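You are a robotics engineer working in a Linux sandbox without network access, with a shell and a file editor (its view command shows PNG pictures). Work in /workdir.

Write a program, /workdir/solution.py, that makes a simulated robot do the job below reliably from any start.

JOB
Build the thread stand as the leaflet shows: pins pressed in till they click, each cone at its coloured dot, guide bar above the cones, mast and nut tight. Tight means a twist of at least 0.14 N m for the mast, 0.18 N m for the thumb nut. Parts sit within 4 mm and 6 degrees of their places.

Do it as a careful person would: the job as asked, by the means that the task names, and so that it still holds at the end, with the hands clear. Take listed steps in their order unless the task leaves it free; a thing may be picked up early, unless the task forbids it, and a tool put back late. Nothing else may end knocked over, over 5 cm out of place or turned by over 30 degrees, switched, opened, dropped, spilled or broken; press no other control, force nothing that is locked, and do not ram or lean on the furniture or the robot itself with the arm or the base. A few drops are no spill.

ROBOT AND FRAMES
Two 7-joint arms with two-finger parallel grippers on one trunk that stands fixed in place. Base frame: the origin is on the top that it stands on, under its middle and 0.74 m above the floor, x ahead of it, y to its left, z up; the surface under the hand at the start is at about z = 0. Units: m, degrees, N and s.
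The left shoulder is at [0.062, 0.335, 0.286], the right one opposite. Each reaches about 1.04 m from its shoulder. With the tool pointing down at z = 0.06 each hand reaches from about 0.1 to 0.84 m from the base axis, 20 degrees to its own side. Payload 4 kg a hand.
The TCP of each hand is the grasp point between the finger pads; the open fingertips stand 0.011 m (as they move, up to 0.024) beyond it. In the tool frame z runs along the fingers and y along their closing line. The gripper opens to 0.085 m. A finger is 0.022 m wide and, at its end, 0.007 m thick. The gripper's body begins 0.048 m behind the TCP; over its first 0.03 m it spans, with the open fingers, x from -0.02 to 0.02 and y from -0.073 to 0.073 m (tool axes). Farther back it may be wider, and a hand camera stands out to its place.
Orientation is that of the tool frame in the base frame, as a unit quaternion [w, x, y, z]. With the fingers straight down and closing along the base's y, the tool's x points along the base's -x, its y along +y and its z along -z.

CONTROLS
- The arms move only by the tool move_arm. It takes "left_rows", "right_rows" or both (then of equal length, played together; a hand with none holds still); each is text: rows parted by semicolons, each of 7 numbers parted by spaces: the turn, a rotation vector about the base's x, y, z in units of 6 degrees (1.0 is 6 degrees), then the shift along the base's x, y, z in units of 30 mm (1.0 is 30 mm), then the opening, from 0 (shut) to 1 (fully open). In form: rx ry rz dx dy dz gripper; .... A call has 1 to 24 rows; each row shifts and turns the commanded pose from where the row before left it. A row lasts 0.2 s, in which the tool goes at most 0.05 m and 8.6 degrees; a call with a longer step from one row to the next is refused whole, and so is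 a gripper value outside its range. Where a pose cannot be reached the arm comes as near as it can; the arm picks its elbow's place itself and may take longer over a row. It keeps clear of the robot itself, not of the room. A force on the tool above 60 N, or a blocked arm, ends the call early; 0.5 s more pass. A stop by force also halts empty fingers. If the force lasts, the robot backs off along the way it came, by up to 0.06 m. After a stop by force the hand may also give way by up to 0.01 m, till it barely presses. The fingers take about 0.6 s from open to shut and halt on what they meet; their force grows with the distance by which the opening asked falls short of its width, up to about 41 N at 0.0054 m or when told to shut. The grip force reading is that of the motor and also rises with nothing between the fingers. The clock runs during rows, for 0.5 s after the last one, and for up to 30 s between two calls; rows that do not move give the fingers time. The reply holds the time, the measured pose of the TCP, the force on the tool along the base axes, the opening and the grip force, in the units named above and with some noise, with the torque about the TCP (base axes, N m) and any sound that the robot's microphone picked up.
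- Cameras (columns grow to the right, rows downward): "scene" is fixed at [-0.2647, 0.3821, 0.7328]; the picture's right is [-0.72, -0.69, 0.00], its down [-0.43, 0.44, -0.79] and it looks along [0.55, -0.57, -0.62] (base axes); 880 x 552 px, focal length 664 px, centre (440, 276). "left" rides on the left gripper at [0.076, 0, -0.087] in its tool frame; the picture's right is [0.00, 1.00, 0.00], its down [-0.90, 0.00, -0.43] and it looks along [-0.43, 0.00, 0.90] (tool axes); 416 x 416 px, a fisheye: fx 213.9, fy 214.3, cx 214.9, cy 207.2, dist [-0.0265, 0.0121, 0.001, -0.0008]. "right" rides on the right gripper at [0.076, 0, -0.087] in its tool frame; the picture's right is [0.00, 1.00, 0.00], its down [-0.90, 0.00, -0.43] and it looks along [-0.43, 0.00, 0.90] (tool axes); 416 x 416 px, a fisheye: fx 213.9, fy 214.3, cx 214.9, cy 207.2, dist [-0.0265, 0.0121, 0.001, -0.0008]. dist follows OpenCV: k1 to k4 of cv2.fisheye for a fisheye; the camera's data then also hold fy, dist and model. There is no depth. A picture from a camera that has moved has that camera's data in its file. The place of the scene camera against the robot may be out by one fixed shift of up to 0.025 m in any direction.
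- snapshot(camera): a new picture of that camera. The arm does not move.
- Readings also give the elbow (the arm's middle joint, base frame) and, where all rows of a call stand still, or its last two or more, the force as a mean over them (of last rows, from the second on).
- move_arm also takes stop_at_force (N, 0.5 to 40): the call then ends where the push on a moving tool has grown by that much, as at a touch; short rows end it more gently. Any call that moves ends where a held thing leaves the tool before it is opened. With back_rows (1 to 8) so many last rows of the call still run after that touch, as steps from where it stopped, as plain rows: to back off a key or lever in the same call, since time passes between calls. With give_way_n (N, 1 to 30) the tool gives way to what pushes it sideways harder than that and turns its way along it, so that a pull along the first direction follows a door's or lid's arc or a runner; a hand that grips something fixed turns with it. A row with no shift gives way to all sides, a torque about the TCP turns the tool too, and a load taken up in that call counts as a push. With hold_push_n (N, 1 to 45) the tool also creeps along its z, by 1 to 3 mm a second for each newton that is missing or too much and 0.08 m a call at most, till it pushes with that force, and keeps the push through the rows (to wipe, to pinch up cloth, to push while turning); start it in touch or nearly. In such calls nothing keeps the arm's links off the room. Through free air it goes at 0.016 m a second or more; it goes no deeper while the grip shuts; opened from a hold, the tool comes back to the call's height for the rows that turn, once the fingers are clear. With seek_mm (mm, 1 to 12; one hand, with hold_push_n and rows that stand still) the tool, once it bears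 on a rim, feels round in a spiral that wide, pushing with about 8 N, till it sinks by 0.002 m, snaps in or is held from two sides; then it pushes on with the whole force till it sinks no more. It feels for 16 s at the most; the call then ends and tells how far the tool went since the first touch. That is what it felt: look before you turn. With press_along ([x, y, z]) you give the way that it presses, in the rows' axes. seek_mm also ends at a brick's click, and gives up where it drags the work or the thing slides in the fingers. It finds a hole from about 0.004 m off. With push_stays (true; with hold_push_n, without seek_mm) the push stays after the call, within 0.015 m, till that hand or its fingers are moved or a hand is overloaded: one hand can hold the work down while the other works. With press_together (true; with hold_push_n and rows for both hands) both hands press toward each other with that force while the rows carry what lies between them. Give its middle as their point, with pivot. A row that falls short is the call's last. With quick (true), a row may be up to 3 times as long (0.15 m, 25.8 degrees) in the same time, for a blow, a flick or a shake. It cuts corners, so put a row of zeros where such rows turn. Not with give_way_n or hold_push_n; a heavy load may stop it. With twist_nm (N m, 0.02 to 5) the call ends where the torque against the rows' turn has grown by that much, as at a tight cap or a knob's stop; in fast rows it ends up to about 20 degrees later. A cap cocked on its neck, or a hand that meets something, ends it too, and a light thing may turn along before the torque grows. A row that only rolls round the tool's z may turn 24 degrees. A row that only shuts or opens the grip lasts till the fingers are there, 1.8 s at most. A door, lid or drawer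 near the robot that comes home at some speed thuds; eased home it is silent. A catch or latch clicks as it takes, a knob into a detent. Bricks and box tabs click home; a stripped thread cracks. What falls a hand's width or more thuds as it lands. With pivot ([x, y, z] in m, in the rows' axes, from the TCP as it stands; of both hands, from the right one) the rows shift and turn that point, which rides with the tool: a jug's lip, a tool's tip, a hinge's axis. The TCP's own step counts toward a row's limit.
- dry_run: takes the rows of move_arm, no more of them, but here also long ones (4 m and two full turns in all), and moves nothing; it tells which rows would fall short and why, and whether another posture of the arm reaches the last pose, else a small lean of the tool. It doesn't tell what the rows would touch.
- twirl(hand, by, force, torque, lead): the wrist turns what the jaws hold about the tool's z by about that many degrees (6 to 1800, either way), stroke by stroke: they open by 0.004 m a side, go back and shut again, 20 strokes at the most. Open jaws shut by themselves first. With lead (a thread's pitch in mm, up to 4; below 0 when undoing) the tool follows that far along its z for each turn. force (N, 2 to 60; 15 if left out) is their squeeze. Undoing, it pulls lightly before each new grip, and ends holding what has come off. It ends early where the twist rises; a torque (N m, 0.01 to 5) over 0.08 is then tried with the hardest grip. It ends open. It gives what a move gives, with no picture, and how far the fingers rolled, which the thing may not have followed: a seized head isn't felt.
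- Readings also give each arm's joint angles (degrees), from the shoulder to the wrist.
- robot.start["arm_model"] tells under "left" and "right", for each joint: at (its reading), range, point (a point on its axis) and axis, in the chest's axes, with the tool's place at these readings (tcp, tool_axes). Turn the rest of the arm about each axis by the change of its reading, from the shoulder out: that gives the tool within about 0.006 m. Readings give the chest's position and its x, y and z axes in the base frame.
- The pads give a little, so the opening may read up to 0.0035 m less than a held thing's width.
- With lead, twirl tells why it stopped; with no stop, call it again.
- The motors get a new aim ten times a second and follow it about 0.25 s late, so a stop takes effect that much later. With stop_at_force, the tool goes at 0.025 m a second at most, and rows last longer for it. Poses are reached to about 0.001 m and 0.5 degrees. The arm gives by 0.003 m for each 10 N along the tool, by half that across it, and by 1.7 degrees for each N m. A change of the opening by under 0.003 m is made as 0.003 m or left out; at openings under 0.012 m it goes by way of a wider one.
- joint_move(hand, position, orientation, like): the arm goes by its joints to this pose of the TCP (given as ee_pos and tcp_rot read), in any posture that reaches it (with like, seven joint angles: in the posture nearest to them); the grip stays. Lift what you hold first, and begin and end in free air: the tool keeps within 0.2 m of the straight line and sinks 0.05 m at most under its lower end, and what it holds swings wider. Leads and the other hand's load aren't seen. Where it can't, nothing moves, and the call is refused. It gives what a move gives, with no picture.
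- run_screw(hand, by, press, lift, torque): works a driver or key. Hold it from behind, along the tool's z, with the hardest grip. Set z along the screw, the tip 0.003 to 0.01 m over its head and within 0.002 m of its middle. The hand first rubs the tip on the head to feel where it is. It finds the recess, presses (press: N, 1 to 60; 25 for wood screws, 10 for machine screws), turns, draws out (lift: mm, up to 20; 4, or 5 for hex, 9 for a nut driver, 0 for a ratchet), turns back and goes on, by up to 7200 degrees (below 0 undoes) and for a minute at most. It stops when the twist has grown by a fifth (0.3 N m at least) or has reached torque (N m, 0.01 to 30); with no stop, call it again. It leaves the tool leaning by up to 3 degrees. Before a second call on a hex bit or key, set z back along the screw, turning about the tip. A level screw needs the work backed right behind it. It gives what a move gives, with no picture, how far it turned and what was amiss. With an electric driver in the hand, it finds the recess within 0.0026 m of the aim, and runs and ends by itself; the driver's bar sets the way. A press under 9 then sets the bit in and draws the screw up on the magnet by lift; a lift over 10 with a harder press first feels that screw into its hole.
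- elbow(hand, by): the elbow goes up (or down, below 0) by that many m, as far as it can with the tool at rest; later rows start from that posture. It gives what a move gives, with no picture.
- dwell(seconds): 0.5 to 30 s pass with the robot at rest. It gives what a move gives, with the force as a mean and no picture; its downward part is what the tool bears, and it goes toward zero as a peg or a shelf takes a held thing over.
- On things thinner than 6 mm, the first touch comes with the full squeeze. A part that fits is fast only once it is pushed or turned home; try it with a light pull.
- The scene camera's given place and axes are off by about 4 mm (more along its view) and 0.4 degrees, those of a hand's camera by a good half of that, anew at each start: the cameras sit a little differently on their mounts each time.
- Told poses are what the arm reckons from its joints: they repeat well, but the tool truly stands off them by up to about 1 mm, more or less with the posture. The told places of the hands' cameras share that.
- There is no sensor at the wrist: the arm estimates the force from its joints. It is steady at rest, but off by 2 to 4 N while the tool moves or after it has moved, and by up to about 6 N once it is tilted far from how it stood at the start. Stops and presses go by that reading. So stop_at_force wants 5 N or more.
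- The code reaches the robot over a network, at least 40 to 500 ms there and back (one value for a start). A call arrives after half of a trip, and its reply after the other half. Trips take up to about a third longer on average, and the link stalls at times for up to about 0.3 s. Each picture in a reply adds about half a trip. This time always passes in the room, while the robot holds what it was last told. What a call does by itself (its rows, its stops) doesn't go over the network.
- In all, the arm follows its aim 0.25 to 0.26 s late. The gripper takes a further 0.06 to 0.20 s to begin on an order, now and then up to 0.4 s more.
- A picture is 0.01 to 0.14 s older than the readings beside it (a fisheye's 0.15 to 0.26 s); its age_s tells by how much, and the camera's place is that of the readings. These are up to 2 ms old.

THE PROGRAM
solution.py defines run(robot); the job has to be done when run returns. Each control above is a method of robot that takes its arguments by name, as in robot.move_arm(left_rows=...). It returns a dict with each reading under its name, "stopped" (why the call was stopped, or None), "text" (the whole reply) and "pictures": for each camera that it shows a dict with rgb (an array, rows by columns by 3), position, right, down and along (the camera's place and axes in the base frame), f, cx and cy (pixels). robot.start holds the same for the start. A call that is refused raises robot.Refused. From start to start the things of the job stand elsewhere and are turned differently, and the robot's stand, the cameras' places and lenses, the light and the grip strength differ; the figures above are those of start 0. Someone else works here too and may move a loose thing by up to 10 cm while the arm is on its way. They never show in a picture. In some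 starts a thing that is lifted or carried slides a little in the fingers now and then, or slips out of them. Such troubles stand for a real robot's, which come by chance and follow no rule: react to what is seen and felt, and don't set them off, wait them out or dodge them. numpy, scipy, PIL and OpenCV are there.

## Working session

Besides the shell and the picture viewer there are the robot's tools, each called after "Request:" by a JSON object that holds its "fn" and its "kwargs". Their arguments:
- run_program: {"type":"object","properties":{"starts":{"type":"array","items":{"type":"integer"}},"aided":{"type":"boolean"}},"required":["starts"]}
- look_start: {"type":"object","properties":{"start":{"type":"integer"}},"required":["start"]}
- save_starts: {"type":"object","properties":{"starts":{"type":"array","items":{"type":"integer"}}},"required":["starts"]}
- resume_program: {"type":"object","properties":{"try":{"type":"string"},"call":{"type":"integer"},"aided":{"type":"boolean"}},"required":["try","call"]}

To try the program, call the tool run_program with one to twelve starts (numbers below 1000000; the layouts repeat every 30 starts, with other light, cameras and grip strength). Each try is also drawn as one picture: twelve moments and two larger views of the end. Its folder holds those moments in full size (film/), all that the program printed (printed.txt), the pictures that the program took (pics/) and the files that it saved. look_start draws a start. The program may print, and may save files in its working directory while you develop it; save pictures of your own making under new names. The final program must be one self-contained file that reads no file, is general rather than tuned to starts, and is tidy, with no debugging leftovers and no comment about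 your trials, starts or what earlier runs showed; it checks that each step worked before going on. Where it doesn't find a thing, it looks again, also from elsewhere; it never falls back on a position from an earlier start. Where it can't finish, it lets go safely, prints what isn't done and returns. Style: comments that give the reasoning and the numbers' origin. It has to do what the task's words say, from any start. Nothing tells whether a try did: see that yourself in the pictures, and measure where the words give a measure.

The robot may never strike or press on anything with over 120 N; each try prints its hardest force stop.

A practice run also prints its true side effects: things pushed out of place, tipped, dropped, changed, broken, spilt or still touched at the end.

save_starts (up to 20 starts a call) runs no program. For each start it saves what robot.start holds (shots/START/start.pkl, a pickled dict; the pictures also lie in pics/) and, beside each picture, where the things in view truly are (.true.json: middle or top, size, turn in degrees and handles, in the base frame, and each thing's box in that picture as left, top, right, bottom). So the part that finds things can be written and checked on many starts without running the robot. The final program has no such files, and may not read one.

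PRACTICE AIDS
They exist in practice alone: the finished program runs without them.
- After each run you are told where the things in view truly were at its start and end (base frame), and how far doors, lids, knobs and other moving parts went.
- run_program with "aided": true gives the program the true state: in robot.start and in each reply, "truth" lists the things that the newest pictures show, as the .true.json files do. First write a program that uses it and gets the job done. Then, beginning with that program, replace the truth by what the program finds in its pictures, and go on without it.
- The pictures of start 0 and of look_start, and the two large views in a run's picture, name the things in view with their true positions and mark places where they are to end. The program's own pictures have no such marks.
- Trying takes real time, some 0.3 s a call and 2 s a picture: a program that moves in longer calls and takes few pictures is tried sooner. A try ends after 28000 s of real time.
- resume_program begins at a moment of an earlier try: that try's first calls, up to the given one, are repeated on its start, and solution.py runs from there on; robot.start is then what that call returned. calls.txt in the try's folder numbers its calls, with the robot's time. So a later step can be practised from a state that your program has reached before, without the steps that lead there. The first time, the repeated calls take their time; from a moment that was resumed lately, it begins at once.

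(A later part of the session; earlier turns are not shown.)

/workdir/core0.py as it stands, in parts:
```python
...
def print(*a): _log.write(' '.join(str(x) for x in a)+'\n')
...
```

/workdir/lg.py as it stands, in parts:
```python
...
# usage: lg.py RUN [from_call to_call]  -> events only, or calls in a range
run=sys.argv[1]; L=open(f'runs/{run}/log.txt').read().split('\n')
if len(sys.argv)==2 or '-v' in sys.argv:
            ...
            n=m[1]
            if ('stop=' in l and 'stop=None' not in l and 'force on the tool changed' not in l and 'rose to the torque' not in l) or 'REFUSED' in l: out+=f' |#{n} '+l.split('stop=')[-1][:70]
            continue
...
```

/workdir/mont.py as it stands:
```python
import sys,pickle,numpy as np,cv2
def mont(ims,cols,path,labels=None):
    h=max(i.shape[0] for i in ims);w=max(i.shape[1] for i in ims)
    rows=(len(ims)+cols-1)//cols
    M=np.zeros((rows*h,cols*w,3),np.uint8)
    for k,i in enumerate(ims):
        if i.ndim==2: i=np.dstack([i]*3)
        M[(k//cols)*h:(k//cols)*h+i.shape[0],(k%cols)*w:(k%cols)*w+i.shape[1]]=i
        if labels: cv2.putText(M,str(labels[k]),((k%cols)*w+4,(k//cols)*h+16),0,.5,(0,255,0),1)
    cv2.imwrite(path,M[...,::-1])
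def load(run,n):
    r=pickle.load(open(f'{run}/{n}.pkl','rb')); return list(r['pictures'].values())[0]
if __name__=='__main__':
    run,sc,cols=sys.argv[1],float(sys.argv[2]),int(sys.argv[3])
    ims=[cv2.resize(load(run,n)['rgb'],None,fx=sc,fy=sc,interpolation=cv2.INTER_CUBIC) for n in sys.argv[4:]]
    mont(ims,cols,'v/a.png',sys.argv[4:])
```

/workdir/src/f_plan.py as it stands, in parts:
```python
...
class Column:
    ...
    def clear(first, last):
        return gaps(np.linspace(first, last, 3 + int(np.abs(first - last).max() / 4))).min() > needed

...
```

Request:
{"fn": "run_program", "kwargs": {"starts": [0,1,2,3,4,5,8,13,15,22,23,28], "aided": true}}

```text
start 0: the program ran to its end; ended at 1704 s after 973 calls; force stops 0; side effects: none; picture: runs/017_start0/film.png
truly, at the start (base frame, m): thread stand base middle [0.245, -0.135, 0.015], turned -90.0 degrees; cone seat middle [0.364, 0.034, 0.007], turned 3.0 degrees; thread cone middle [0.368, -0.571, 0.031], turned 122.0 degrees; spool cap middle [0.162, -0.007, 0.008], turned -55.0 degrees; cone seat middle [0.362, 0.188, 0.007], turned 100.0 degrees; thread cone middle [0.186, -0.42, 0.031], turned -45.0 degrees; spool cap middle [0.072, -0.099, 0.008], turned 70.0 degrees; cone seat middle [0.253, 0.136, 0.007], turned -102.0 degrees; thread cone middle [0.371, -0.415, 0.031], turned -117.0 degrees; spool cap middle [0.429, 0.19, 0.008], turned -54.0 degrees; cone seat middle [0.14, 0.082, 0.007], turned -57.0 degrees; thread cone middle [0.279, -0.483, 0.031], turned -69.0 degrees; spool cap middle [0.121, -0.186, 0.008], turned 146.0 degrees; guide bar middle [0.328, -0.205, 0.006], turned -91.0 degrees; mast middle [0.409, -0.285, 0.098], turned 164.0 degrees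; spool pin middle [0.413, -0.036, 0.053], turned -178.0 degrees
truly, at the end (base frame, m): thread stand base middle [0.245, -0.135, 0.015], turned -90.0 degrees; cone seat middle [0.246, -0.082, 0.023], turned -88.0 degrees; thread cone middle [0.244, -0.012, 0.06], turned -177.0 degrees; spool cap middle [0.245, -0.187, 0.099], turned -13.0 degrees; cone seat middle [0.245, -0.013, 0.023], turned 48.0 degrees; thread cone middle [0.246, -0.082, 0.06], turned -40.0 degrees; spool cap middle [0.244, -0.013, 0.099], turned 79.0 degrees; cone seat middle [0.245, -0.187, 0.023], turned -46.0 degrees; thread cone middle [0.245, -0.187, 0.06], turned -45.0 degrees; spool cap middle [0.245, -0.083, 0.099], turned -60.0 degrees; cone seat middle [0.245, -0.257, 0.023], turned -76.0 degrees; thread cone middle [0.246, -0.258, 0.06], turned -104.0 degrees; spool cap middle [0.246, -0.258, 0.099], turned 148.0 degrees; guide bar middle [0.245, -0.135, 0.172], turned -89.0 degrees; mast middle [0.245, -0.135, 0.102], turned -117.0 degrees; spool pin middle [0.245, -0.013, 0.065], turned -110.0 degrees
seat at socket 1: the seat is no longer where it was

start 1: the program ran to its end; ended at 1738 s after 964 calls; force stops 0; side effects: none; picture: runs/017_start1/film.png
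truly, at the start (base frame, m): thread stand base middle [0.319, -0.148, 0.015], turned -92.0 degrees; cone seat middle [0.188, -0.051, 0.007], turned -6.0 degrees; thread cone middle [0.386, -0.502, 0.031], turned -105.0 degrees; spool cap middle [0.246, 0.165, 0.008], turned -150.0 degrees; cone seat middle [0.17, 0.088, 0.007], turned -108.0 degrees; thread cone middle [0.198, -0.297, 0.031], turned 161.0 degrees; spool cap middle [0.259, 0.048, 0.008], turned 161.0 degrees; cone seat middle [0.124, -0.133, 0.007], turned 103.0 degrees; thread cone middle [0.462, -0.341, 0.031], turned -93.0 degrees; spool cap middle [0.327, 0.16, 0.008], turned -165.0 degrees; cone seat middle [0.204, -0.138, 0.007], turned -137.0 degrees; thread cone middle [0.287, -0.408, 0.031], turned 20.0 degrees; spool cap middle [0.175, 0.161, 0.008], turned 7.0 degrees; guide bar middle [0.396, -0.206, 0.006], turned 89.0 degrees; mast middle [0.457, -0.268, 0.098], turned 177.0 degrees; spool pin middle [0.458, -0.017, 0.053], turned -178.0 degrees
truly, at the end (base frame, m): thread stand base middle [0.317, -0.148, 0.015], turned -93.0 degrees; cone seat middle [0.319, -0.097, 0.023], turned -51.0 degrees; thread cone middle [0.322, -0.026, 0.06], turned -89.0 degrees; spool cap middle [0.322, -0.026, 0.099], turned 164.0 degrees; cone seat middle [0.315, -0.2, 0.023], turned -85.0 degrees; thread cone middle [0.318, -0.096, 0.06], turned -156.0 degrees; spool cap middle [0.319, -0.096, 0.099], turned 158.0 degrees; cone seat middle [0.311, -0.27, 0.023], turned 28.0 degrees; thread cone middle [0.313, -0.2, 0.06], turned -17.0 degrees; spool cap middle [0.311, -0.271, 0.099], turned -167.0 degrees; cone seat middle [0.322, -0.026, 0.023], turned -128.0 degrees; thread cone middle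 [0.312, -0.271, 0.06], turned 18.0 degrees; spool cap middle [0.314, -0.2, 0.099], turned 24.0 degrees; guide bar middle [0.316, -0.149, 0.172], turned 89.0 degrees; mast middle [0.317, -0.148, 0.102], turned -130.0 degrees; thumb nut middle [0.317, -0.148, 0.186], turned -105.0 degrees

start 2: the program ran to its end; ended at 1573 s after 900 calls; force stops 0; side effects: none; picture: runs/017_start2/film.png
truly, at the start (base frame, m): thread stand base middle [0.213, 0.018, 0.015], turned 64.0 degrees; cone seat middle [0.236, 0.251, 0.007], turned -97.0 degrees; thread cone middle [0.253, -0.409, 0.031], turned -120.0 degrees; spool cap middle [0.467, 0.329, 0.008], turned -134.0 degrees; cone seat middle [0.332, 0.236, 0.007], turned 143.0 degrees; thread cone middle [0.286, -0.188, 0.031], turned -112.0 degrees; spool cap middle [0.422, 0.249, 0.008], turned 20.0 degrees; cone seat middle [0.328, 0.315, 0.007], turned 26.0 degrees; thread cone middle [0.42, -0.27, 0.031], turned 125.0 degrees; spool cap middle [0.166, 0.37, 0.008], turned -9.0 degrees; cone seat middle [0.09, 0.234, 0.007], turned -16.0 degrees; thread cone middle [0.21, -0.227, 0.031], turned -15.0 degrees; spool cap middle [0.365, 0.158, 0.008], turned 54.0 degrees; guide bar middle [0.382, -0.088, 0.006], turned -89.0 degrees; mast middle [0.448, -0.157, 0.098], turned 173.0 degrees; spool pin middle [0.439, 0.153, 0.053], turned -167.0 degrees
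truly, at the end (base frame, m): thread stand base middle [0.213, 0.019, 0.015], turned 64.0 degrees; cone seat middle [0.236, 0.066, 0.023], turned -61.0 degrees; thread cone middle [0.16, -0.092, 0.06], turned -164.0 degrees; spool cap middle [0.16, -0.092, 0.099], turned 121.0 degrees; cone seat middle [0.191, -0.028, 0.023], turned -177.0 degrees; thread cone middle [0.192, -0.029, 0.06], turned -89.0 degrees; spool cap middle [0.191, -0.029, 0.099], turned 19.0 degrees; cone seat middle [0.161, -0.091, 0.023], turned -59.0 degrees; thread cone middle [0.237, 0.066, 0.06], turned -117.0 degrees; spool cap middle [0.267, 0.129, 0.099], turned -61.0 degrees; cone seat middle [0.266, 0.129, 0.023], turned 6.0 degrees; thread cone middle [0.266, 0.128, 0.06], turned -29.0 degrees; spool cap middle [0.236, 0.065, 0.099], turned 52.0 degrees; guide bar middle [0.214, 0.019, 0.172], turned -113.0 degrees; mast middle [0.213, 0.019, 0.102], turned -142.0 degrees; spool pin middle [0.191, -0.028, 0.064], turned 167.0 degrees

start 3: the program ran to its end; ended at 1580 s after 911 calls; force stops 0; side effects: none; picture: runs/017_start3/film.png
truly, at the start (base frame, m): thread stand base middle [0.299, -0.194, 0.015], turned -96.0 degrees; cone seat middle [0.397, 0.043, 0.007], turned 90.0 degrees; thread cone middle [0.34, -0.64, 0.031], turned 124.0 degrees; spool cap middle [0.263, 0.057, 0.008], turned -157.0 degrees; cone seat middle [0.179, 0.097, 0.007], turned 172.0 degrees; thread cone middle [0.146, -0.319, 0.031], turned 101.0 degrees; spool cap middle [0.167, -0.083, 0.008], turned 41.0 degrees; cone seat middle [0.163, 0.021, 0.007], turned 25.0 degrees; thread cone middle [0.347, -0.485, 0.031], turned -130.0 degrees; spool cap middle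 [0.305, 0.132, 0.008], turned -16.0 degrees; cone seat middle [0.145, 0.177, 0.007], turned 76.0 degrees; thread cone middle [0.244, -0.596, 0.031], turned 8.0 degrees; spool cap middle [0.183, -0.224, 0.008], turned -4.0 degrees; guide bar middle [0.382, -0.27, 0.006], turned -90.0 degrees; mast middle [0.443, -0.36, 0.098], turned 173.0 degrees; spool pin middle [0.452, -0.097, 0.053], turned -174.0 degrees
truly, at the end (base frame, m): thread stand base middle [0.298, -0.195, 0.015], turned -96.0 degrees; cone seat middle [0.304, -0.143, 0.023], turned 42.0 degrees; thread cone middle [0.31, -0.074, 0.06], turned -165.0 degrees; spool cap middle [0.304, -0.143, 0.099], turned -163.0 degrees; cone seat middle [0.311, -0.074, 0.023], turned -14.0 degrees; thread cone middle [0.304, -0.142, 0.06], turned 165.0 degrees; spool cap middle [0.293, -0.248, 0.099], turned 11.0 degrees; cone seat middle [0.285, -0.317, 0.023], turned -17.0 degrees; thread cone middle [0.292, -0.247, 0.06], turned -76.0 degrees; spool cap middle [0.311, -0.075, 0.099], turned -64.0 degrees; cone seat middle [0.292, -0.247, 0.023], turned 118.0 degrees; thread cone middle [0.286, -0.317, 0.06], turned -52.0 degrees; spool cap middle [0.286, -0.317, 0.099], turned 28.0 degrees; guide bar middle [0.298, -0.196, 0.172], turned -94.0 degrees; mast middle [0.298, -0.195, 0.102], turned 176.0 degrees; thumb nut middle [0.298, -0.195, 0.186], turned -114.0 degrees

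start 4: the program ran to its end; ended at 1540 s after 891 calls; force stops 0; side effects: none; picture: runs/017_start4/film.png
truly, at the start (base frame, m): thread stand base middle [0.245, 0.111, 0.015], turned 107.0 degrees; cone seat middle [0.31, 0.317, 0.007], turned -97.0 degrees; thread cone middle [0.377, -0.288, 0.031], turned -45.0 degrees; spool cap middle [0.466, 0.422, 0.008], turned 154.0 degrees; cone seat middle [0.232, 0.408, 0.007], turned -90.0 degrees; thread cone middle [0.366, -0.109, 0.031], turned -68.0 degrees; spool cap middle [0.45, 0.332, 0.008], turned 19.0 degrees; cone seat middle [0.309, 0.413, 0.007], turned -94.0 degrees; thread cone middle [0.41, -0.189, 0.031], turned 150.0 degrees; spool cap middle [0.12, 0.413, 0.008], turned 96.0 degrees; cone seat middle [0.181, 0.326, 0.007], turned -4.0 degrees; thread cone middle [0.134, -0.162, 0.031], turned -103.0 degrees; spool cap middle [0.379, 0.277, 0.008], turned -164.0 degrees; guide bar middle [0.386, 0.072, 0.006], turned -85.0 degrees; mast middle [0.468, -0.045, 0.098], turned 165.0 degrees; spool pin middle [0.479, 0.202, 0.053], turned 170.0 degrees
truly, at the end (base frame, m): thread stand base middle [0.245, 0.111, 0.015], turned 107.0 degrees; cone seat middle [0.26, 0.061, 0.023], turned 178.0 degrees; thread cone middle [0.28, -0.007, 0.06], turned -46.0 degrees; spool cap middle [0.28, -0.006, 0.099], turned 27.0 degrees; cone seat middle [0.281, -0.006, 0.023], turned -73.0 degrees; thread cone middle [0.259, 0.06, 0.06], turned -22.0 degrees; spool cap middle [0.26, 0.06, 0.099], turned 0.0 degrees; cone seat middle [0.229, 0.16, 0.023], turned 146.0 degrees; thread cone middle [0.229, 0.161, 0.06], turned 166.0 degrees; spool cap middle [0.208, 0.227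, 0.099], turned 112.0 degrees; cone seat middle [0.209, 0.228, 0.023], turned 13.0 degrees; thread cone middle [0.209, 0.227, 0.06], turned -129.0 degrees; spool cap middle [0.229, 0.161, 0.099], turned 172.0 degrees; guide bar middle [0.245, 0.111, 0.172], turned -74.0 degrees; mast middle [0.245, 0.111, 0.102], turned -152.0 degrees; spool pin middle [0.281, -0.006, 0.064], turned 94.0 degrees

start 5: the program ran to its end; ended at 1935 s after 1026 calls; force stops 0; side effects: none; picture: runs/017_start5/film.png
truly, at the start (base frame, m): thread stand base middle [0.291, -0.18, 0.015], turned -98.0 degrees; cone seat middle [0.095, 0.194, 0.007], turned 110.0 degrees; thread cone middle [0.373, -0.597, 0.031], turned -125.0 degrees; spool cap middle [0.477, 0.118, 0.008], turned 49.0 degrees; cone seat middle [0.267, 0.08, 0.007], turned 103.0 degrees; thread cone middle [0.161, -0.32, 0.031], turned -49.0 degrees; spool cap middle [0.154, -0.217, 0.008], turned -176.0 degrees; cone seat middle [0.148, 0.109, 0.007], turned -63.0 degrees; thread cone middle [0.277, -0.415, 0.031], turned 65.0 degrees; spool cap middle [0.193, -0.064, 0.008], turned 7.0 degrees; cone seat middle [0.365, 0.119, 0.007], turned 64.0 degrees; thread cone middle [0.416, -0.515, 0.031], turned -107.0 degrees; spool cap middle [0.355, 0.026, 0.008], turned -33.0 degrees; guide bar middle [0.383, -0.259, 0.006], turned -91.0 degrees; mast middle [0.447, -0.354, 0.098], turned 176.0 degrees; spool pin middle [0.446, -0.097, 0.053], turned -177.0 degrees
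truly, at the end (base frame, m): thread stand base middle [0.291, -0.18, 0.015], turned -98.0 degrees; cone seat middle [0.308, -0.059, 0.023], turned -65.0 degrees; thread cone middle [0.307, -0.06, 0.06], turned 51.0 degrees; spool cap middle [0.284, -0.232, 0.099], turned 42.0 degrees; cone seat middle [0.284, -0.233, 0.023], turned 143.0 degrees; thread cone middle [0.299, -0.129, 0.06], turned 3.0 degrees; spool cap middle [0.359, -0.589, 0.011], turned 136.0 degrees; cone seat middle [0.274, -0.302, 0.023], turned -77.0 degrees; thread cone middle [0.285, -0.233, 0.06], turned 9.0 degrees; spool cap middle [0.308, -0.059, 0.099], turned 11.0 degrees; cone seat middle [0.299, -0.129, 0.023], turned -11.0 degrees; thread cone middle [0.274, -0.3, 0.06], turned -24.0 degrees; spool cap middle [0.298, -0.129, 0.099], turned -29.0 degrees; guide bar middle [0.291, -0.18, 0.172], turned -99.0 degrees; mast middle [0.291, -0.18, 0.102], turned -174.0 degrees; spool pin middle [0.308, -0.06, 0.064], turned -139.0 degrees
cap at socket 4: the part slipped out of the fingers
cap at socket 4: the fingers met something on the way to the cap
bar: the part slipped out of the fingers

start 8: the program ran to its end; ended at 1866 s after 968 calls; force stops 0; side effects: none; picture: runs/017_start8/film.png
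truly, at the start (base frame, m): thread stand base middle [0.253, -0.173, 0.015], turned -88.0 degrees; cone seat middle [0.182, 0.028, 0.007], turned -90.0 degrees; thread cone middle [0.382, -0.547, 0.031], turned 34.0 degrees; spool cap middle [0.377, 0.071, 0.008], turned 4.0 degrees; cone seat middle [0.223, 0.112, 0.007], turned -139.0 degrees; thread cone middle [0.244, -0.398, 0.031], turned -40.0 degrees; spool cap middle [0.054, 0.083, 0.008], turned 17.0 degrees; cone seat middle [0.312, 0.033, 0.007], turned 164.0 degrees; thread cone middle [0.272, -0.491, 0.031], turned -83.0 degrees; spool cap middle [0.095, -0.161, 0.008], turned -130.0 degrees; cone seat middle [0.009, -0.114, 0.007], turned 130.0 degrees; thread cone middle [0.141, -0.451, 0.031], turned -175.0 degrees; spool cap middle [0.154, -0.132, 0.008], turned 146.0 degrees; guide bar middle [0.332, -0.246, 0.006], turned -92.0 degrees; mast middle [0.401, -0.333, 0.098], turned -178.0 degrees; spool pin middle [0.421, -0.104, 0.053], turned -179.0 degrees
truly, at the end (base frame, m): thread stand base middle [0.253, -0.173, 0.015], turned -88.0 degrees; cone seat middle [0.259, -0.295, 0.023], turned -172.0 degrees; thread cone middle [0.248, -0.049, 0.06], turned 37.0 degrees; spool cap middle [0.251, -0.121, 0.099], turned 11.0 degrees; cone seat middle [0.251, -0.121, 0.023], turned -94.0 degrees; thread cone middle [0.251, -0.121, 0.06], turned -44.0 degrees; spool cap middle [0.259, -0.295, 0.099], turned 18.0 degrees; cone seat middle [0.256, -0.224, 0.023], turned 157.0 degrees; thread cone middle [0.256, -0.225, 0.06], turned -8.0 degrees; spool cap middle [0.248, -0.051, 0.099], turned -129.0 degrees; cone seat middle [0.249, -0.049, 0.023], turned -161.0 degrees; thread cone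 middle [0.259, -0.294, 0.06], turned -173.0 degrees; spool cap middle [0.255, -0.225, 0.099], turned 178.0 degrees; guide bar middle [0.253, -0.173, 0.172], turned -85.0 degrees; mast middle [0.253, -0.173, 0.102], turned -149.0 degrees; thumb nut middle [0.253, -0.173, 0.186], turned 50.0 degrees
seat at socket 3: the seat is no longer where it was

start 13: the program ran to its end; ended at 1808 s after 1083 calls; force stops 0; side effects: none; picture: runs/017_start13/film.png
truly, at the start (base frame, m): thread stand base middle [0.151, -0.131, 0.015], turned 91.0 degrees; cone seat middle [0.094, 0.111, 0.007], turned -71.0 degrees; thread cone middle [0.28, -0.59, 0.031], turned -174.0 degrees; spool cap middle [0.425, 0.189, 0.008], turned 104.0 degrees; cone seat middle [0.107, 0.212, 0.007], turned -70.0 degrees; thread cone middle [0.149, -0.392, 0.031], turned -8.0 degrees; spool cap middle [0.181, 0.071, 0.008], turned 150.0 degrees; cone seat middle [0.29, -0.004, 0.007], turned -77.0 degrees; thread cone middle [0.22, -0.333, 0.031], turned -46.0 degrees; spool cap middle [0.408, 0.065, 0.008], turned 116.0 degrees; cone seat middle [0.353, 0.176, 0.007], turned 56.0 degrees; thread cone middle [0.337, -0.385, 0.031], turned 42.0 degrees; spool cap middle [0.276, -0.123, 0.008], turned -38.0 degrees; guide bar middle [0.346, -0.192, 0.006], turned -90.0 degrees; mast middle [0.409, -0.292, 0.098], turned 178.0 degrees; spool pin middle [0.419, -0.041, 0.053], turned 174.0 degrees
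truly, at the end (base frame, m): thread stand base middle [0.151, -0.131, 0.015], turned 91.0 degrees; cone seat middle [0.154, -0.252, 0.023], turned -59.0 degrees; thread cone middle [0.153, -0.252, 0.06], turned 133.0 degrees; spool cap middle [0.15, -0.008, 0.099], turned 86.0 degrees; cone seat middle [0.15, -0.01, 0.023], turned -18.0 degrees; thread cone middle [0.153, -0.183, 0.06], turned -43.0 degrees; spool cap middle [0.153, -0.253, 0.099], turned -138.0 degrees; cone seat middle [0.15, -0.078, 0.023], turned -17.0 degrees; thread cone middle [0.15, -0.078, 0.06], turned -82.0 degrees; spool cap middle [0.152, -0.183, 0.099], turned 118.0 degrees; cone seat middle [0.152, -0.182, 0.023], turned 98.0 degrees; thread cone middle [0.149, -0.009, 0.06], turned 72.0 degrees; spool cap middle [0.151, -0.078, 0.099], turned -68.0 degrees; guide bar middle [0.151, -0.13, 0.172], turned -87.0 degrees; mast middle [0.151, -0.131, 0.102], turned -119.0 degrees; thumb nut middle [0.151, -0.131, 0.186], turned 111.0 degrees
green cone at socket 3: the fingers met something on the way to the cone
bar: the bar does not go on

start 15: the program ran to its end; ended at 445 s after 197 calls; force stops 0; side effects: none; picture: runs/017_start15/film.png
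truly, at the start (base frame, m): thread stand base middle [0.245, -0.235, 0.015], turned -90.0 degrees; cone seat middle [0.129, -0.237, 0.007], turned 84.0 degrees; thread cone middle [0.4, -0.666, 0.031], turned 145.0 degrees; spool cap middle [0.154, -0.139, 0.008], turned 82.0 degrees; cone seat middle [0.071, -0.153, 0.007], turned -69.0 degrees; thread cone middle [0.088, -0.434, 0.031], turned -117.0 degrees; spool cap middle [0.298, 0.068, 0.008], turned -136.0 degrees; cone seat middle [0.21, 0.006, 0.007], turned -53.0 degrees; thread cone middle [0.405, -0.503, 0.031], turned 26.0 degrees; spool cap middle [0.421, 0.019, 0.008], turned -97.0 degrees; cone seat middle [0.124, 0.081, 0.007], turned 4.0 degrees; thread cone middle [0.253, -0.462, 0.031], turned -120.0 degrees; spool cap middle [0.118, -0.08, 0.008], turned -16.0 degrees; guide bar middle [0.315, -0.261, 0.006], turned -90.0 degrees; mast middle [0.401, -0.393, 0.098], turned -166.0 degrees; spool pin middle [0.429, -0.152, 0.053], turned 171.0 degrees
truly, at the end (base frame, m): thread stand base middle [0.245, -0.235, 0.015], turned -90.0 degrees; cone seat middle [0.129, -0.237, 0.007], turned 84.0 degrees; thread cone middle [0.4, -0.666, 0.031], turned 145.0 degrees; spool cap middle [0.154, -0.139, 0.008], turned 82.0 degrees; cone seat middle [0.071, -0.153, 0.007], turned -69.0 degrees; thread cone middle [0.088, -0.434, 0.031], turned -117.0 degrees; spool cap middle [0.298, 0.068, 0.008], turned -136.0 degrees; cone seat middle [0.21, 0.006, 0.007], turned -53.0 degrees; thread cone middle [0.405, -0.503, 0.031], turned 26.0 degrees; spool cap middle [0.421, 0.019, 0.008], turned -97.0 degrees; cone seat middle [0.124, 0.081, 0.007], turned 4.0 degrees; thread cone middle [0.253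, -0.462, 0.031], turned -120.0 degrees; spool cap middle [0.118, -0.08, 0.008], turned -16.0 degrees; guide bar middle [0.315, -0.261, 0.006], turned -90.0 degrees; mast middle [0.401, -0.393, 0.098], turned -166.0 degrees; spool pin middle [0.429, -0.152, 0.053], turned 171.0 degrees
mast: no arm can take the mast to its place
mast: the fingers did not close on the mast
mast: the mast is no longer where it was
mast: the mast is no longer where it was
the mast could not be fitted

start 22: the program ran to its end; ended at 397 s after 162 calls; force stops 0; side effects: none; picture: runs/017_start22/film.png
truly, at the start (base frame, m): thread stand base middle [0.219, -0.282, 0.015], turned 84.0 degrees; cone seat middle [0.305, 0.206, 0.007], turned -176.0 degrees; thread cone middle [0.286, -0.487, 0.031], turned 137.0 degrees; spool cap middle [0.469, 0.238, 0.008], turned -157.0 degrees; cone seat middle [0.137, 0.133, 0.007], turned -56.0 degrees; thread cone middle [0.317, -0.279, 0.031], turned -104.0 degrees; spool cap middle [0.301, -0.025, 0.008], turned -117.0 degrees; cone seat middle [0.329, 0.118, 0.007], turned -96.0 degrees; thread cone middle [0.379, -0.441, 0.031], turned -105.0 degrees; spool cap middle [0.246, 0.04, 0.008], turned -52.0 degrees; cone seat middle [0.179, -0.044, 0.007], turned -42.0 degrees; thread cone middle [0.367, -0.376, 0.031], turned -85.0 degrees; spool cap middle [0.268, -0.08, 0.008], turned -78.0 degrees; guide bar middle [0.373, -0.184, 0.006], turned -92.0 degrees; mast middle [0.445, -0.238, 0.098], turned -172.0 degrees; spool pin middle [0.439, 0.03, 0.053], turned 180.0 degrees
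truly, at the end (base frame, m): thread stand base middle [0.219, -0.282, 0.015], turned 84.0 degrees; cone seat middle [0.305, 0.206, 0.007], turned -176.0 degrees; thread cone middle [0.286, -0.487, 0.031], turned 137.0 degrees; spool cap middle [0.469, 0.238, 0.008], turned -157.0 degrees; cone seat middle [0.137, 0.133, 0.007], turned -56.0 degrees; thread cone middle [0.317, -0.279, 0.031], turned -104.0 degrees; spool cap middle [0.301, -0.025, 0.008], turned -117.0 degrees; cone seat middle [0.329, 0.118, 0.007], turned -96.0 degrees; thread cone middle [0.379, -0.441, 0.031], turned -105.0 degrees; spool cap middle [0.246, 0.04, 0.008], turned -52.0 degrees; cone seat middle [0.179, -0.044, 0.007], turned -42.0 degrees; thread cone middle [0.367, -0.376, 0.031], turned -85.0 degrees; spool cap middle [0.268, -0.08, 0.008], turned -78.0 degrees; guide bar middle [0.373, -0.184, 0.006], turned -92.0 degrees; mast middle [0.445, -0.238, 0.098], turned -172.0 degrees; spool pin middle [0.439, 0.03, 0.053], turned 180.0 degrees
mast: no arm can take the mast to its place
mast: no arm can take the mast to its place
mast: no arm can take the mast to its place
mast: no arm can take the mast to its place
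the mast could not be fitted

start 23: the program ran to its end; ended at 1533 s after 894 calls; force stops 0; side effects: none; picture: runs/017_start23/film.png
truly, at the start (base frame, m): thread stand base middle [0.31, -0.187, 0.015], turned -90.0 degrees; cone seat middle [0.213, 0.014, 0.007], turned -82.0 degrees; thread cone middle [0.428, -0.553, 0.031], turned -82.0 degrees; spool cap middle [0.283, 0.05, 0.008], turned 44.0 degrees; cone seat middle [0.133, 0.146, 0.007], turned 77.0 degrees; thread cone middle [0.221, -0.382, 0.031], turned -51.0 degrees; spool cap middle [0.545, 0.14, 0.008], turned 0.0 degrees; cone seat middle [0.367, 0.025, 0.007], turned -61.0 degrees; thread cone middle [0.443, -0.437, 0.031], turned -101.0 degrees; spool cap middle [0.152, -0.226, 0.008], turned -28.0 degrees; cone seat middle [0.272, 0.123, 0.007], turned -34.0 degrees; thread cone middle [0.31, -0.485, 0.031], turned -113.0 degrees; spool cap middle [0.092, -0.12, 0.008], turned 42.0 degrees; guide bar middle [0.382, -0.27, 0.006], turned -90.0 degrees; mast middle [0.443, -0.317, 0.098], turned -174.0 degrees; spool pin middle [0.442, -0.088, 0.053], turned 177.0 degrees
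truly, at the end (base frame, m): thread stand base middle [0.31, -0.187, 0.015], turned -90.0 degrees; cone seat middle [0.31, -0.135, 0.023], turned -136.0 degrees; thread cone middle [0.31, -0.064, 0.06], turned -83.0 degrees; spool cap middle [0.311, -0.134, 0.099], turned 43.0 degrees; cone seat middle [0.309, -0.309, 0.023], turned 148.0 degrees; thread cone middle [0.311, -0.136, 0.06], turned -9.0 degrees; spool cap middle [0.31, -0.065, 0.099], turned 1.0 degrees; cone seat middle [0.31, -0.065, 0.023], turned -61.0 degrees; thread cone middle [0.309, -0.239, 0.06], turned -46.0 degrees; spool cap middle [0.31, -0.309, 0.099], turned -10.0 degrees; cone seat middle [0.309, -0.238, 0.023], turned 25.0 degrees; thread cone middle [0.311, -0.31, 0.06], turned -112.0 degrees; spool cap middle [0.31, -0.24, 0.099], turned 103.0 degrees; guide bar middle [0.374, -0.312, 0.006], turned -90.0 degrees; mast middle [0.31, -0.187, 0.102], turned -113.0 degrees; thumb nut middle [0.456, 0.076, 0.008], turned 0.0 degrees
seat at socket 4: the part slipped out of the fingers
bar: the bar is no longer where it was
bar: no arm can take the bar to its place
bar: no arm can take the bar to its place
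bar: no arm can take the bar to its place
the bar could not be fitted

start 28: the program ran to its end; ended at 2057 s after 1196 calls; force stops 0; side effects: none; picture: runs/017_start28/film.png
truly, at the start (base frame, m): thread stand base middle [0.223, -0.032, 0.015], turned -89.0 degrees; cone seat middle [0.079, 0.073, 0.007], turned 23.0 degrees; thread cone middle [0.323, -0.437, 0.031], turned -63.0 degrees; spool cap middle [0.434, 0.194, 0.008], turned 90.0 degrees; cone seat middle [0.196, 0.275, 0.007], turned -90.0 degrees; thread cone middle [0.142, -0.247, 0.031], turned -174.0 degrees; spool cap middle [0.32, 0.157, 0.008], turned 76.0 degrees; cone seat middle [-0.001, 0.103, 0.007], turned 27.0 degrees; thread cone middle [0.254, -0.243, 0.031], turned 6.0 degrees; spool cap middle [0.122, 0.256, 0.008], turned -158.0 degrees; cone seat middle [0.268, 0.267, 0.007], turned -106.0 degrees; thread cone middle [0.283, -0.314, 0.031], turned 31.0 degrees; spool cap middle [0.196, 0.187, 0.008], turned 119.0 degrees; guide bar middle [0.333, -0.082, 0.006], turned 93.0 degrees; mast middle [0.417, -0.197, 0.098], turned -174.0 degrees; spool pin middle [0.432, 0.061, 0.053], turned 179.0 degrees
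truly, at the end (base frame, m): thread stand base middle [0.226, -0.032, 0.015], turned -89.0 degrees; cone seat middle [0.226, -0.085, 0.023], turned -28.0 degrees; thread cone middle [0.222, 0.091, 0.06], turned -63.0 degrees; spool cap middle [0.222, 0.09, 0.099], turned 55.0 degrees; cone seat middle [0.225, 0.02, 0.023], turned -64.0 degrees; thread cone middle [0.225, 0.02, 0.06], turned -125.0 degrees; spool cap middle [0.225, 0.02, 0.099], turned 107.0 degrees; cone seat middle [0.228, -0.155, 0.023], turned -32.0 degrees; thread cone middle [0.228, -0.085, 0.06], turned 73.0 degrees; spool cap middle [0.228, -0.154, 0.099], turned -128.0 degrees; cone seat middle [0.224, 0.091, 0.023], turned -63.0 degrees; thread cone middle [0.228, -0.155, 0.06], turned -14.0 degrees; spool cap middle [0.227, -0.085, 0.099], turned 120.0 degrees; guide bar middle [0.226, -0.032, 0.172], turned 90.0 degrees; mast middle [0.226, -0.032, 0.102], turned -129.0 degrees; thumb nut middle [0.226, -0.032, 0.186], turned 86.0 degrees
seat at socket 3: the seat does not go on
bar: the bar does not go on
```

```bash
cd /workdir && cat > st.py <<'E'
import sys,re,glob,collections,numpy as np
# st.py GLOB : anomalies per run + score statistics
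S=collections.defaultdict(list)
num=r'-?\d+\.?\d*(?:e-?\+?\d+)?'
for d in sorted(glob.glob('runs/'+sys.argv[1]),key=lambda x:int(x.split('start')[1])):
    out=[];step='';n='';pic='';tag='';touch=[]
    def flush():
        if len(touch)>1: out.append(f'{step}: {len(touch)} touches '+' '.join(f'{t:.0f}' if t>100 else f'{t:.1f}' for t in (touch if len(touch)<7 else touch[:3]+touch[-2:])))
        if touch: S['touches '+step.split(' at')[0].split()[-1]].append(len(touch))
        touch.clear()
    for l in open(d+'/log.txt'):
        l=l.rstrip(); m=re.match(r'  #(\d+)',l)
        if m:
            n=m[1]; q=re.search(r'snap (p\d+) \w+ (.*) real',l)
            if q: pic,tag=q[1],q[2]
            if 'REFUSED' in l: S['refused'].append(1)
            if 'stop=' in l and 'stop=None' not in l and not re.search('force on the tool changed|rose to the torque|left the tool|too hard',l): out.append(f'#{n} '+l.split('stop=')[-1][:80])
            continue
        w=l.split(); v=[float(x) for x in re.findall(num,l)]
        if not w: continue
        if w[0]=='=====': flush(); step=' '.join(w[1:]).replace(' at socket',' at')
        elif w[0]=='touch': touch.append(v[2])
        elif w[0] in('hover','done'): S[w[0]+' '+w[1]].append(v[0]); S[w[0]+' off '+w[1]].append(np.hypot(v[1],v[2]))
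        elif w[0]=='width': S['width '+w[1]].append(v[0])
        elif w[0]=='base' and w[1]=='fit':
            S['base '+tag].append(v[0])
            if np.hypot(v[1],v[2])+2*abs(v[3])>2.8: out.append(f'{step}: {pic} {tag} base jump {np.round(v,2)}')
        elif w[0] in('TROUBLE','early','slide','note'): flush() if w[0]=='TROUBLE' else 0; out.append(f'{step}: #{n} {pic} {l}')
        elif w[0]=='rolled': S['rolled '+w[1]].append(v[0]); out.append(l) if 'rose' not in l else 0
        elif w[0]=='click' and w[1]!='True': out.append(f'{step}: no click')
        elif w[0]=='press': S['press force'].append(abs(v[3]))
        elif 'Error' in l: out.append(l)
    flush(); print(d[5:],'\n   '.join(['']+out))
if '-s' in sys.argv:
    for k in sorted(S): print(f'{k:18s} n={len(S[k]):3d}',np.round(np.percentile(S[k],[0,10,50,90,100]),2))
E
python3 st.py '017_*' -s
```

```text
017_start0 
   mast: #126 p028 slide 0.0
   mast: 3 touches 28.2 30.0 20.2
   pin at 2: #192 p038 slide 0.7996
   pin at 2: 4 touches 25.7 27.8 28.0 20.2
   pin at 3: #246 p045 slide 1.2988
   pin at 3: 4 touches 27.0 28.3 27.1 22.7
   pin at 1: #303 p052 slide 0.7002
   pin at 1: 4 touches 26.9 27.7 27.7 19.9
   seat at 3: 2 touches 27.6 16.4
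   seat at 1: #452 p077 TROUBLE the seat is no longer where it was
   red cone at 1: p119 high cone base jump [0.43 2.76 0.64 1.69]
   blue cone at 4: p126 high cone base jump [ 0.4  -1.15 -1.34 -0.59]
   bar: p161 high bar base jump [ 0.22 -3.69  1.75  2.09]
   bar: p162 over bar base jump [ 0.19  0.78  1.36 -1.55]
   nut: p168 high nut base jump [ 0.38  2.11 -2.3  -0.41]
017_start1 
   pin at 3: #229 p046 slide 0.7002
   pin at 3: 4 touches 26.6 27.7 27.5 20.5
   pin at 1: #281 p053 slide 1.0995
   pin at 1: 5 touches 25.9 28.1 25.9 27.6 23.7
   seat at 3: p074 over seat base jump [ 0.43 -2.12  0.49 -0.8 ]
   seat at 3: 10 touches 27.7 27.6 27.7 27.2 15.9
   cap at 3: 3 touches 113 112 91.0
   bar: 4 touches 188 188 188 166
017_start2 
   seat at 4: 6 touches 26.5 27.5 26.0 27.5 27.6 15.8
   cap at 4: p142 high cap base jump [ 0.37  0.4   4.45 -2.17]
   cap at 4: p143 over cap base jump [ 0.4  -0.18 -1.61  1.37]
   nut: p156 high nut base jump [ 0.37 -0.95 -2.29  0.18]
   nut: p160 twirl nut base jump [ 0.37  1.38  0.86 -0.61]
017_start3 
   cap at 3: p128 high cap base jump [ 0.36  2.06 -0.19 -0.57]
   cap at 4: p142 high cap base jump [ 0.38  2.66  0.61 -1.19]
   bar: p150 over bar base jump [ 0.27 -1.92  0.58  1.06]
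   bar: 6 touches 188 188 188 188 188 166
   nut: p156 high nut base jump [ 0.37  0.76 -1.34 -0.88]
017_start4 
   pin at 3: #219 p045 slide 0.9014
   pin at 3: 4 touches 26.2 27.9 27.0 20.9
   seat at 3: p072 high seat base jump [ 0.37 -3.22 -1.32  1.16]
   seat at 3: p073 over seat base jump [ 0.39  2.63  0.99 -1.31]
   cap at 4: p142 high cap base jump [ 0.32 -2.61 -3.41  0.49]
   cap at 4: p143 over cap base jump [ 0.34  1.59  1.41 -0.38]
   bar: p149 high bar base jump [0.23 1.34 2.68 0.12]
017_start5 
   pin at 2: #176 p038 slide 1.3995
   pin at 2: 4 touches 26.3 28.4 26.8 21.6
   pin at 1: #268 p052 slide 1.0999
   pin at 1: 5 touches 26.5 28.1 26.9 26.5 20.6
   seat at 3: p072 high seat base jump [0.37 2.11 0.38 1.65]
   seat at 3: p073 over seat base jump [ 0.37 -1.51 -1.   -1.23]
   blue cone at 4: p114 high cone base jump [ 0.41  2.15 -0.59  1.14]
   cap at 4: #748 p141 TROUBLE the part slipped out of the fingers
   cap at 4: #791 p153 TROUBLE the fingers met something on the way to the cap
   bar: #871 p173 TROUBLE the part slipped out of the fingers
   nut: p198 twirl nut base jump [ 0.31  2.23 -0.17  0.56]
017_start8 
   pin at 3: #219 p045 slide 1.2016
   pin at 3: 3 touches 26.1 28.2 21.0
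   seat at 2: 6 touches 26.8 27.5 27.2 28.1 27.8 16.3
   seat at 3: #390 p070 TROUBLE the seat is no longer where it was
   seat at 1: 2 touches 26.2 15.8
   red cone at 1: p119 high cone base jump [0.41 1.91 1.06 0.65]
   bar: p161 high bar base jump [ 0.25 -2.17  1.58  0.24]
   bar: 6 touches 188 188 188 188 188 166
   nut: p168 high nut base jump [ 0.38  2.89 -1.15 -0.47]
017_start13 
   seat at 4: 6 touches 26.2 27.0 25.9 26.4 27.2 15.9
   green cone at 3: #524 p098 TROUBLE the fingers met something on the way to the cone
   bar: p161 high bar base jump [ 0.24  0.4  -5.19  0.18]
   bar: p162 over bar base jump [ 0.24  4.79  4.59 -1.04]
   bar: 19 touches 188 188 188 188 188
   bar: #910 p162 TROUBLE the bar does not go on
   bar: p172 survey base jump [ 0.35 -5.63  1.46  0.96]
   bar: p176 high bar base jump [ 0.23  0.2  -5.19  0.31]
   bar: p177 over bar base jump [ 0.24  0.2   4.99 -1.1 ]
   bar: 2 touches 0.0 166
   nut: p183 high nut base jump [ 0.32 -1.94  0.78  0.71]
017_start15 
   mast: #93 p023 TROUBLE no arm can take the mast to its place
   mast: #130 p031 TROUBLE the fingers did not close on the mast
   mast: #161 p039 TROUBLE the mast is no longer where it was
   mast: #193 p047 TROUBLE the mast is no longer where it was
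017_start22 
   mast: #93 p023 TROUBLE no arm can take the mast to its place
   mast: #118 p030 TROUBLE no arm can take the mast to its place
   mast: #138 p036 TROUBLE no arm can take the mast to its place
   mast: #158 p042 TROUBLE no arm can take the mast to its place
017_start23 
   seat at 4: #439 p086 TROUBLE the part slipped out of the fingers
   bar: #797 p161 TROUBLE the bar is no longer where it was
   bar: #830 p171 TROUBLE no arm can take the bar to its place
   bar: #860 p181 TROUBLE no arm can take the bar to its place
   bar: #890 p191 TROUBLE no arm can take the bar to its place
017_start28 
   pin at 2: #178 p038 slide 2.2002
   pin at 2: 5 touches 27.7 29.2 25.1 27.2 20.3
   seat at 3: p072 high seat base jump [0.43 1.52 0.95 1.28]
   seat at 3: 19 touches 27.7 27.8 27.6 27.7 26.4
   seat at 3: #471 p073 TROUBLE the seat does not go on
   seat at 3: 4 touches -0.4 26.1 28.0 15.9
   seat at 1: 2 touches 26.9 16.1
   red cone at 1: p122 high cone base jump [0.44 1.94 0.43 1.19]
   red cone at 1: p123 over cone base jump [0.45 1.15 1.35 0.77]
   blue cone at 4: p129 high cone base jump [ 0.32 -3.41 -2.77 -2.03]
   bar: p164 high bar base jump [ 0.24 -2.87 -0.19  2.06]
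   bar: p165 over bar base jump [ 0.22  2.3  -4.98 -1.53]
   bar: 19 touches 189 189 189 189 189
   bar: #1023 p165 TROUBLE the bar does not go on
   bar: p175 survey base jump [ 0.34 -3.11 -0.67 -0.34]
   bar: 2 touches 0.8 166
base high bar      n= 11 [0.22 0.23 0.24 0.32 0.35]
base high cap      n= 40 [0.32 0.35 0.4  0.44 0.48]
base high cone     n= 40 [0.29 0.4  0.44 0.48 0.53]
base high mast     n= 10 [0.31 0.34 0.4  0.43 0.43]
base high nut      n=  9 [0.32 0.32 0.37 0.39 0.41]
base high pin      n= 40 [0.34 0.36 0.4  0.45 0.56]
base high seat     n= 41 [0.29 0.34 0.39 0.45 0.49]
base over bar      n= 11 [0.19 0.22 0.24 0.33 0.34]
base over cap      n= 40 [0.33 0.36 0.4  0.46 0.48]
base over cone     n= 40 [0.35 0.41 0.46 0.5  0.53]
base over mast     n= 10 [0.34 0.37 0.45 0.48 0.5 ]
base over nut      n=  9 [0.31 0.32 0.37 0.39 0.4 ]
base over pin      n= 40 [0.32 0.38 0.44 0.49 0.54]
base over seat     n= 41 [0.35 0.38 0.43 0.49 0.54]
base survey        n= 19 [0.33 0.34 0.38 0.42 0.46]
base twirl mast    n= 22 [0.36 0.4  0.44 0.47 0.47]
base twirl nut     n= 32 [0.31 0.33 0.36 0.4  0.41]
done bar           n=  9 [0.37 0.39 0.42 0.46 0.47]
done cap           n= 40 [0.3  0.33 0.4  0.45 0.51]
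done cone          n= 40 [0.39 0.48 0.56 0.62 0.69]
done mast          n= 10 [0.29 0.31 0.35 0.38 0.38]
done nut           n=  9 [0.36 0.38 0.41 0.53 0.77]
done off bar       n=  9 [0.58 0.74 0.97 1.95 2.14]
done off cap       n= 40 [0.13 0.45 1.13 1.67 2.73]
done off cone      n= 40 [0.   0.26 0.73 1.41 2.68]
done off mast      n= 10 [0.15 0.2  0.74 1.57 1.71]
done off nut       n=  9 [2.29 2.91 3.67 4.72 5.03]
done off pin       n= 40 [ 0.74  2.26  5.96  8.64 10.27]
done off seat      n= 40 [0.17 0.35 0.86 1.64 2.09]
done pin           n= 40 [0.17 0.19 0.24 0.34 0.43]
done seat          n= 40 [0.37 0.48 0.71 0.76 0.79]
hover bar          n= 13 [0.21 0.33 0.36 0.4  0.45]
hover cap          n= 42 [0.24 0.34 0.4  0.49 0.64]
hover cone         n= 41 [0.37 0.51 0.66 0.72 0.8 ]
hover mast         n= 13 [0.19 0.21 0.35 0.38 0.39]
hover nut          n=  9 [0.36 0.37 0.4  0.49 0.74]
hover off bar      n= 13 [ 0.25  0.5   1.21  2.42 11.5 ]
hover off cap      n= 42 [0.18 0.75 1.71 4.14 5.38]
hover off cone     n= 41 [0.   0.44 1.01 1.94 3.21]
hover off mast     n= 13 [0.73 0.95 1.87 7.27 9.74]
hover off nut      n=  9 [0.36 0.7  0.93 1.38 1.4 ]
hover off pin      n= 40 [0.17 0.61 1.01 1.74 2.56]
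hover off seat     n= 44 [0.08 0.51 0.93 1.52 7.96]
hover pin          n= 40 [0.25 0.34 0.38 0.44 0.53]
hover seat         n= 44 [0.09 0.54 0.65 0.77 0.83]
press force        n=209 [ 0.1   2.86  8.4  11.42 13.9 ]
refused            n=  2 [1. 1. 1. 1. 1.]
rolled mast        n= 10 [1400.  1400.  1404.  1441.1 1442. ]
rolled nut         n=  9 [2124.  2132.8 2171.  2226.4 2408. ]
touches bar        n= 11 [ 1.  1.  2. 19. 19.]
touches cap        n= 40 [1. 1. 1. 1. 3.]
touches cone       n= 40 [1. 1. 1. 1. 1.]
touches mast       n= 10 [1.  1.  1.  1.2 3. ]
touches nut        n=  9 [1. 1. 1. 1. 1.]
touches pin        n= 40 [1. 1. 1. 4. 5.]
touches seat       n= 41 [ 1.  1.  1.  6. 19.]
width bar          n= 12 [17.9 17.9 18.  18.1 18.1]
width cap          n= 41 [15.9 16.8 17.5 18.  18.1]
width cone         n= 40 [35.5 35.9 36.6 37.2 37.7]
width mast         n= 11 [ 0.  23.9 24.8 24.9 25. ]
width nut          n=  9 [25.8  25.96 27.1  27.7  28.1 ]
width pin          n= 40 [7.4 7.5 8.  8.2 8.2]
width seat         n= 42 [45.5  46.   47.45 48.1  48.1 ]
```

```bash
cd /workdir && python3 lg.py 017_start5 738 749 | cut -c1-260; echo; python3 lg.py 017_start5 866 872 | cut -c1-260; echo;  python3 lg.py 017_start23 428 440 | cut -c1-260; grep -n "loose" runs/017_start5/log.txt | cut -c1-400 | tail -3; python3 dv.py runs/017_start5 0.85 4 139 140 141 143 152 153 163 164
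```

```text
  #738 snap p139 left top cap real=1424
  #739 {left: 5x[0.00 0.00 -1.27 0.31]} | t=1254.1 p=[0.1538, -0.2137, 0.0626] F=[0.3, 0.3, -1.4] w=0.0274 g=0.0 J=[84.6, 42.6, 0.8, 94.4, 11.7, 34.0, -45.4] stop=None []
  #741 snap p140 left hover cap real=1426
hover cap 0.3781 [-2.605  -1.3839] 0.0
  #742 {left: 1x[-0.08 -0.04 0.00 0.31]} | t=1256.5 p=[0.1512, -0.2148, 0.0627] F=[0.6, 0.7, -1.7] w=0.0274 g=0.0 J=[84.9, 42.7, 0.9, 94.1, 11.7, 34.2, -45.6] stop=None []
  #743 {left: 8x[0.00 0.00 -0.12 0.31], stop_at_force: 6} | t=1258.8 p=[0.1515, -0.2142, 0.0331] F=[-0.6, 0.1, 0.2] w=0.0274 g=0.1 J=[85.3, 45.7, 1.5, 95.1, 12.0, 30.3, -46.3] stop=None []
  #744 {left: 1x[0.00]} | t=1259.9 p=[0.1514, -0.2143, 0.0334] F=[-0.6, 0.0, 0.6] w=0.0178 g=44.0 J=[85.3, 45.7, 1.5, 95.1, 12.0, 30.3, -46.3] stop=None []
width cap 17.8
  #746 snap p141 left grip cap real=1431
  #747 {left: 4x[0.00 0.00 0.25 0.00]} | t=1262.8 p=[0.1506, -0.2146, 0.0632] F=[-0.6, -1.8, -0.8] w=0.0178 g=43.2 J=[84.9, 42.6, 0.9, 94.2, 11.6, 34.2, -45.6] stop=None []
  #748 {left: 10x[0.00 0.00 0.63 0.00]} | t=1265.3 p=[0.1506, -0.2146, 0.2396] F=[0.7, 0.2, -1.7] w=0.0 g=31.4 J=[83.3, 29.3, -1.8, 81.4, 9.3, 60.1, -40.8] stop=stopped in row 10 (left hand): the held thing left the tool; the commanded pose is now the measured
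TROUBLE the part slipped out of the fingers

  #866 {left: 8x[0.00 0.00 -0.12 0.32], stop_at_force: 6} | t=1498.1 p=[0.3824, -0.2587, 0.0281] F=[-0.2, -1.0, 0.2] w=0.0285 g=0.0 J=[60.5, 65.3, -1.9, 48.0, 1.8, 66.7, 29.2] stop=None []
  #867 {left: 1x[0.00]} | t=1499.4 p=[0.3824, -0.2587, 0.0278] F=[-0.4, -1.0, 0.1] w=0.0181 g=43.9 J=[60.5, 65.3, -1.9, 48.0, 1.8, 66.6, 29.2] stop=None []
width bar 18.1
  #869 snap p173 left grip bar real=1685
  #870 {left: 4x[0.00 0.00 0.25 0.00]} | t=1502.3 p=[0.3827, -0.2592, 0.0578] F=[0.3, -0.7, -1.7] w=0.0181 g=43.9 J=[60.5, 63.3, -2.0, 46.7, 1.9, 69.8, 29.2] stop=None []
  #871 {left: 10x[0.00 0.00 0.63 0.00]} | t=1504.7 p=[0.3828, -0.2589, 0.2088] F=[0.5, -0.8, -1.5] w=0.0 g=31.0 J=[60.6, 58.1, -2.5, 30.1, 2.1, 91.7, 29.4] stop=stopped in row 9 (left hand): the held thing left the tool; the commanded pose is now the measured 
TROUBLE the part slipped out of the fingers

  #429 snap p084 right top seat real=899
  #430 {right: 5x[0.00 0.00 -1.26 0.67]} | t=776.6 p=[0.1378, 0.1372, 0.0572] F=[-2.1, -1.0, -0.7] w=0.0568 g=0.0 J=[48.3, 42.6, -14.9, 117.9, -70.0, 25.9, 139.1] stop=None []
  #432 snap p085 right hover seat real=902
hover seat 0.62 [0.5595 1.4388] 0.0
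  #433 {right: 1x[0.01 0.04 0.00 0.67]} | t=778.7 p=[0.1379, 0.139, 0.0566] F=[-2.0, -1.9, -0.9] w=0.0568 g=0.1 J=[48.5, 42.8, -14.8, 117.6, -69.9, 25.9, 138.9] stop=None []
  #434 {right: 8x[0.00 0.00 -0.12 0.67], stop_at_force: 6} | t=780.9 p=[0.1382, 0.1392, 0.0267] F=[-0.6, -1.1, -1.5] w=0.0568 g=0.1 J=[46.0, 47.9, -18.4, 117.5, -75.4, 21.6, 147.0] stop=None []
  #435 {right: 1x[0.00]} | t=782.4 p=[0.1382, 0.139, 0.0267] F=[-0.7, -1.1, -1.3] w=0.0479 g=22.9 J=[46.0, 47.9, -18.4, 117.6, -75.4, 21.6, 147.0] stop=None []
width seat 47.9
  #437 snap p086 right grip seat real=907
  #438 {right: 4x[0.00 0.00 0.25 0.00]} | t=785.1 p=[0.1383, 0.1391, 0.0569] F=[-1.3, -0.7, -2.4] w=0.0479 g=22.9 J=[48.0, 42.8, -15.5, 117.5, -69.3, 25.5, 138.4] stop=None []
  #439 {right: 10x[0.00 0.00 0.63 0.00]} | t=787.7 p=[0.138, 0.1391, 0.2474] F=[-0.7, -1.2, -1.8] w=0.0364 g=2.3 J=[55.6, 18.9, -4.5, 107.4, -43.9, 50.6, 99.9] stop=stopped in row 10 (right hand): the held thing left the tool; the commanded pose is now the mea
TROUBLE the part slipped out of the fingers
872:loose [('bar', '', [0.384, -0.258]), ('cap', '', [0.174, -0.182]), ('nut', '', [0.49, -0.012])]
925:loose [('bar', '', [0.384, -0.258]), ('cap', '', [0.174, -0.182]), ('nut', '', [0.49, -0.012])]
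1016:loose [('bar', '', [0.386, -0.258]), ('nut', '', [0.49, -0.012])]
```

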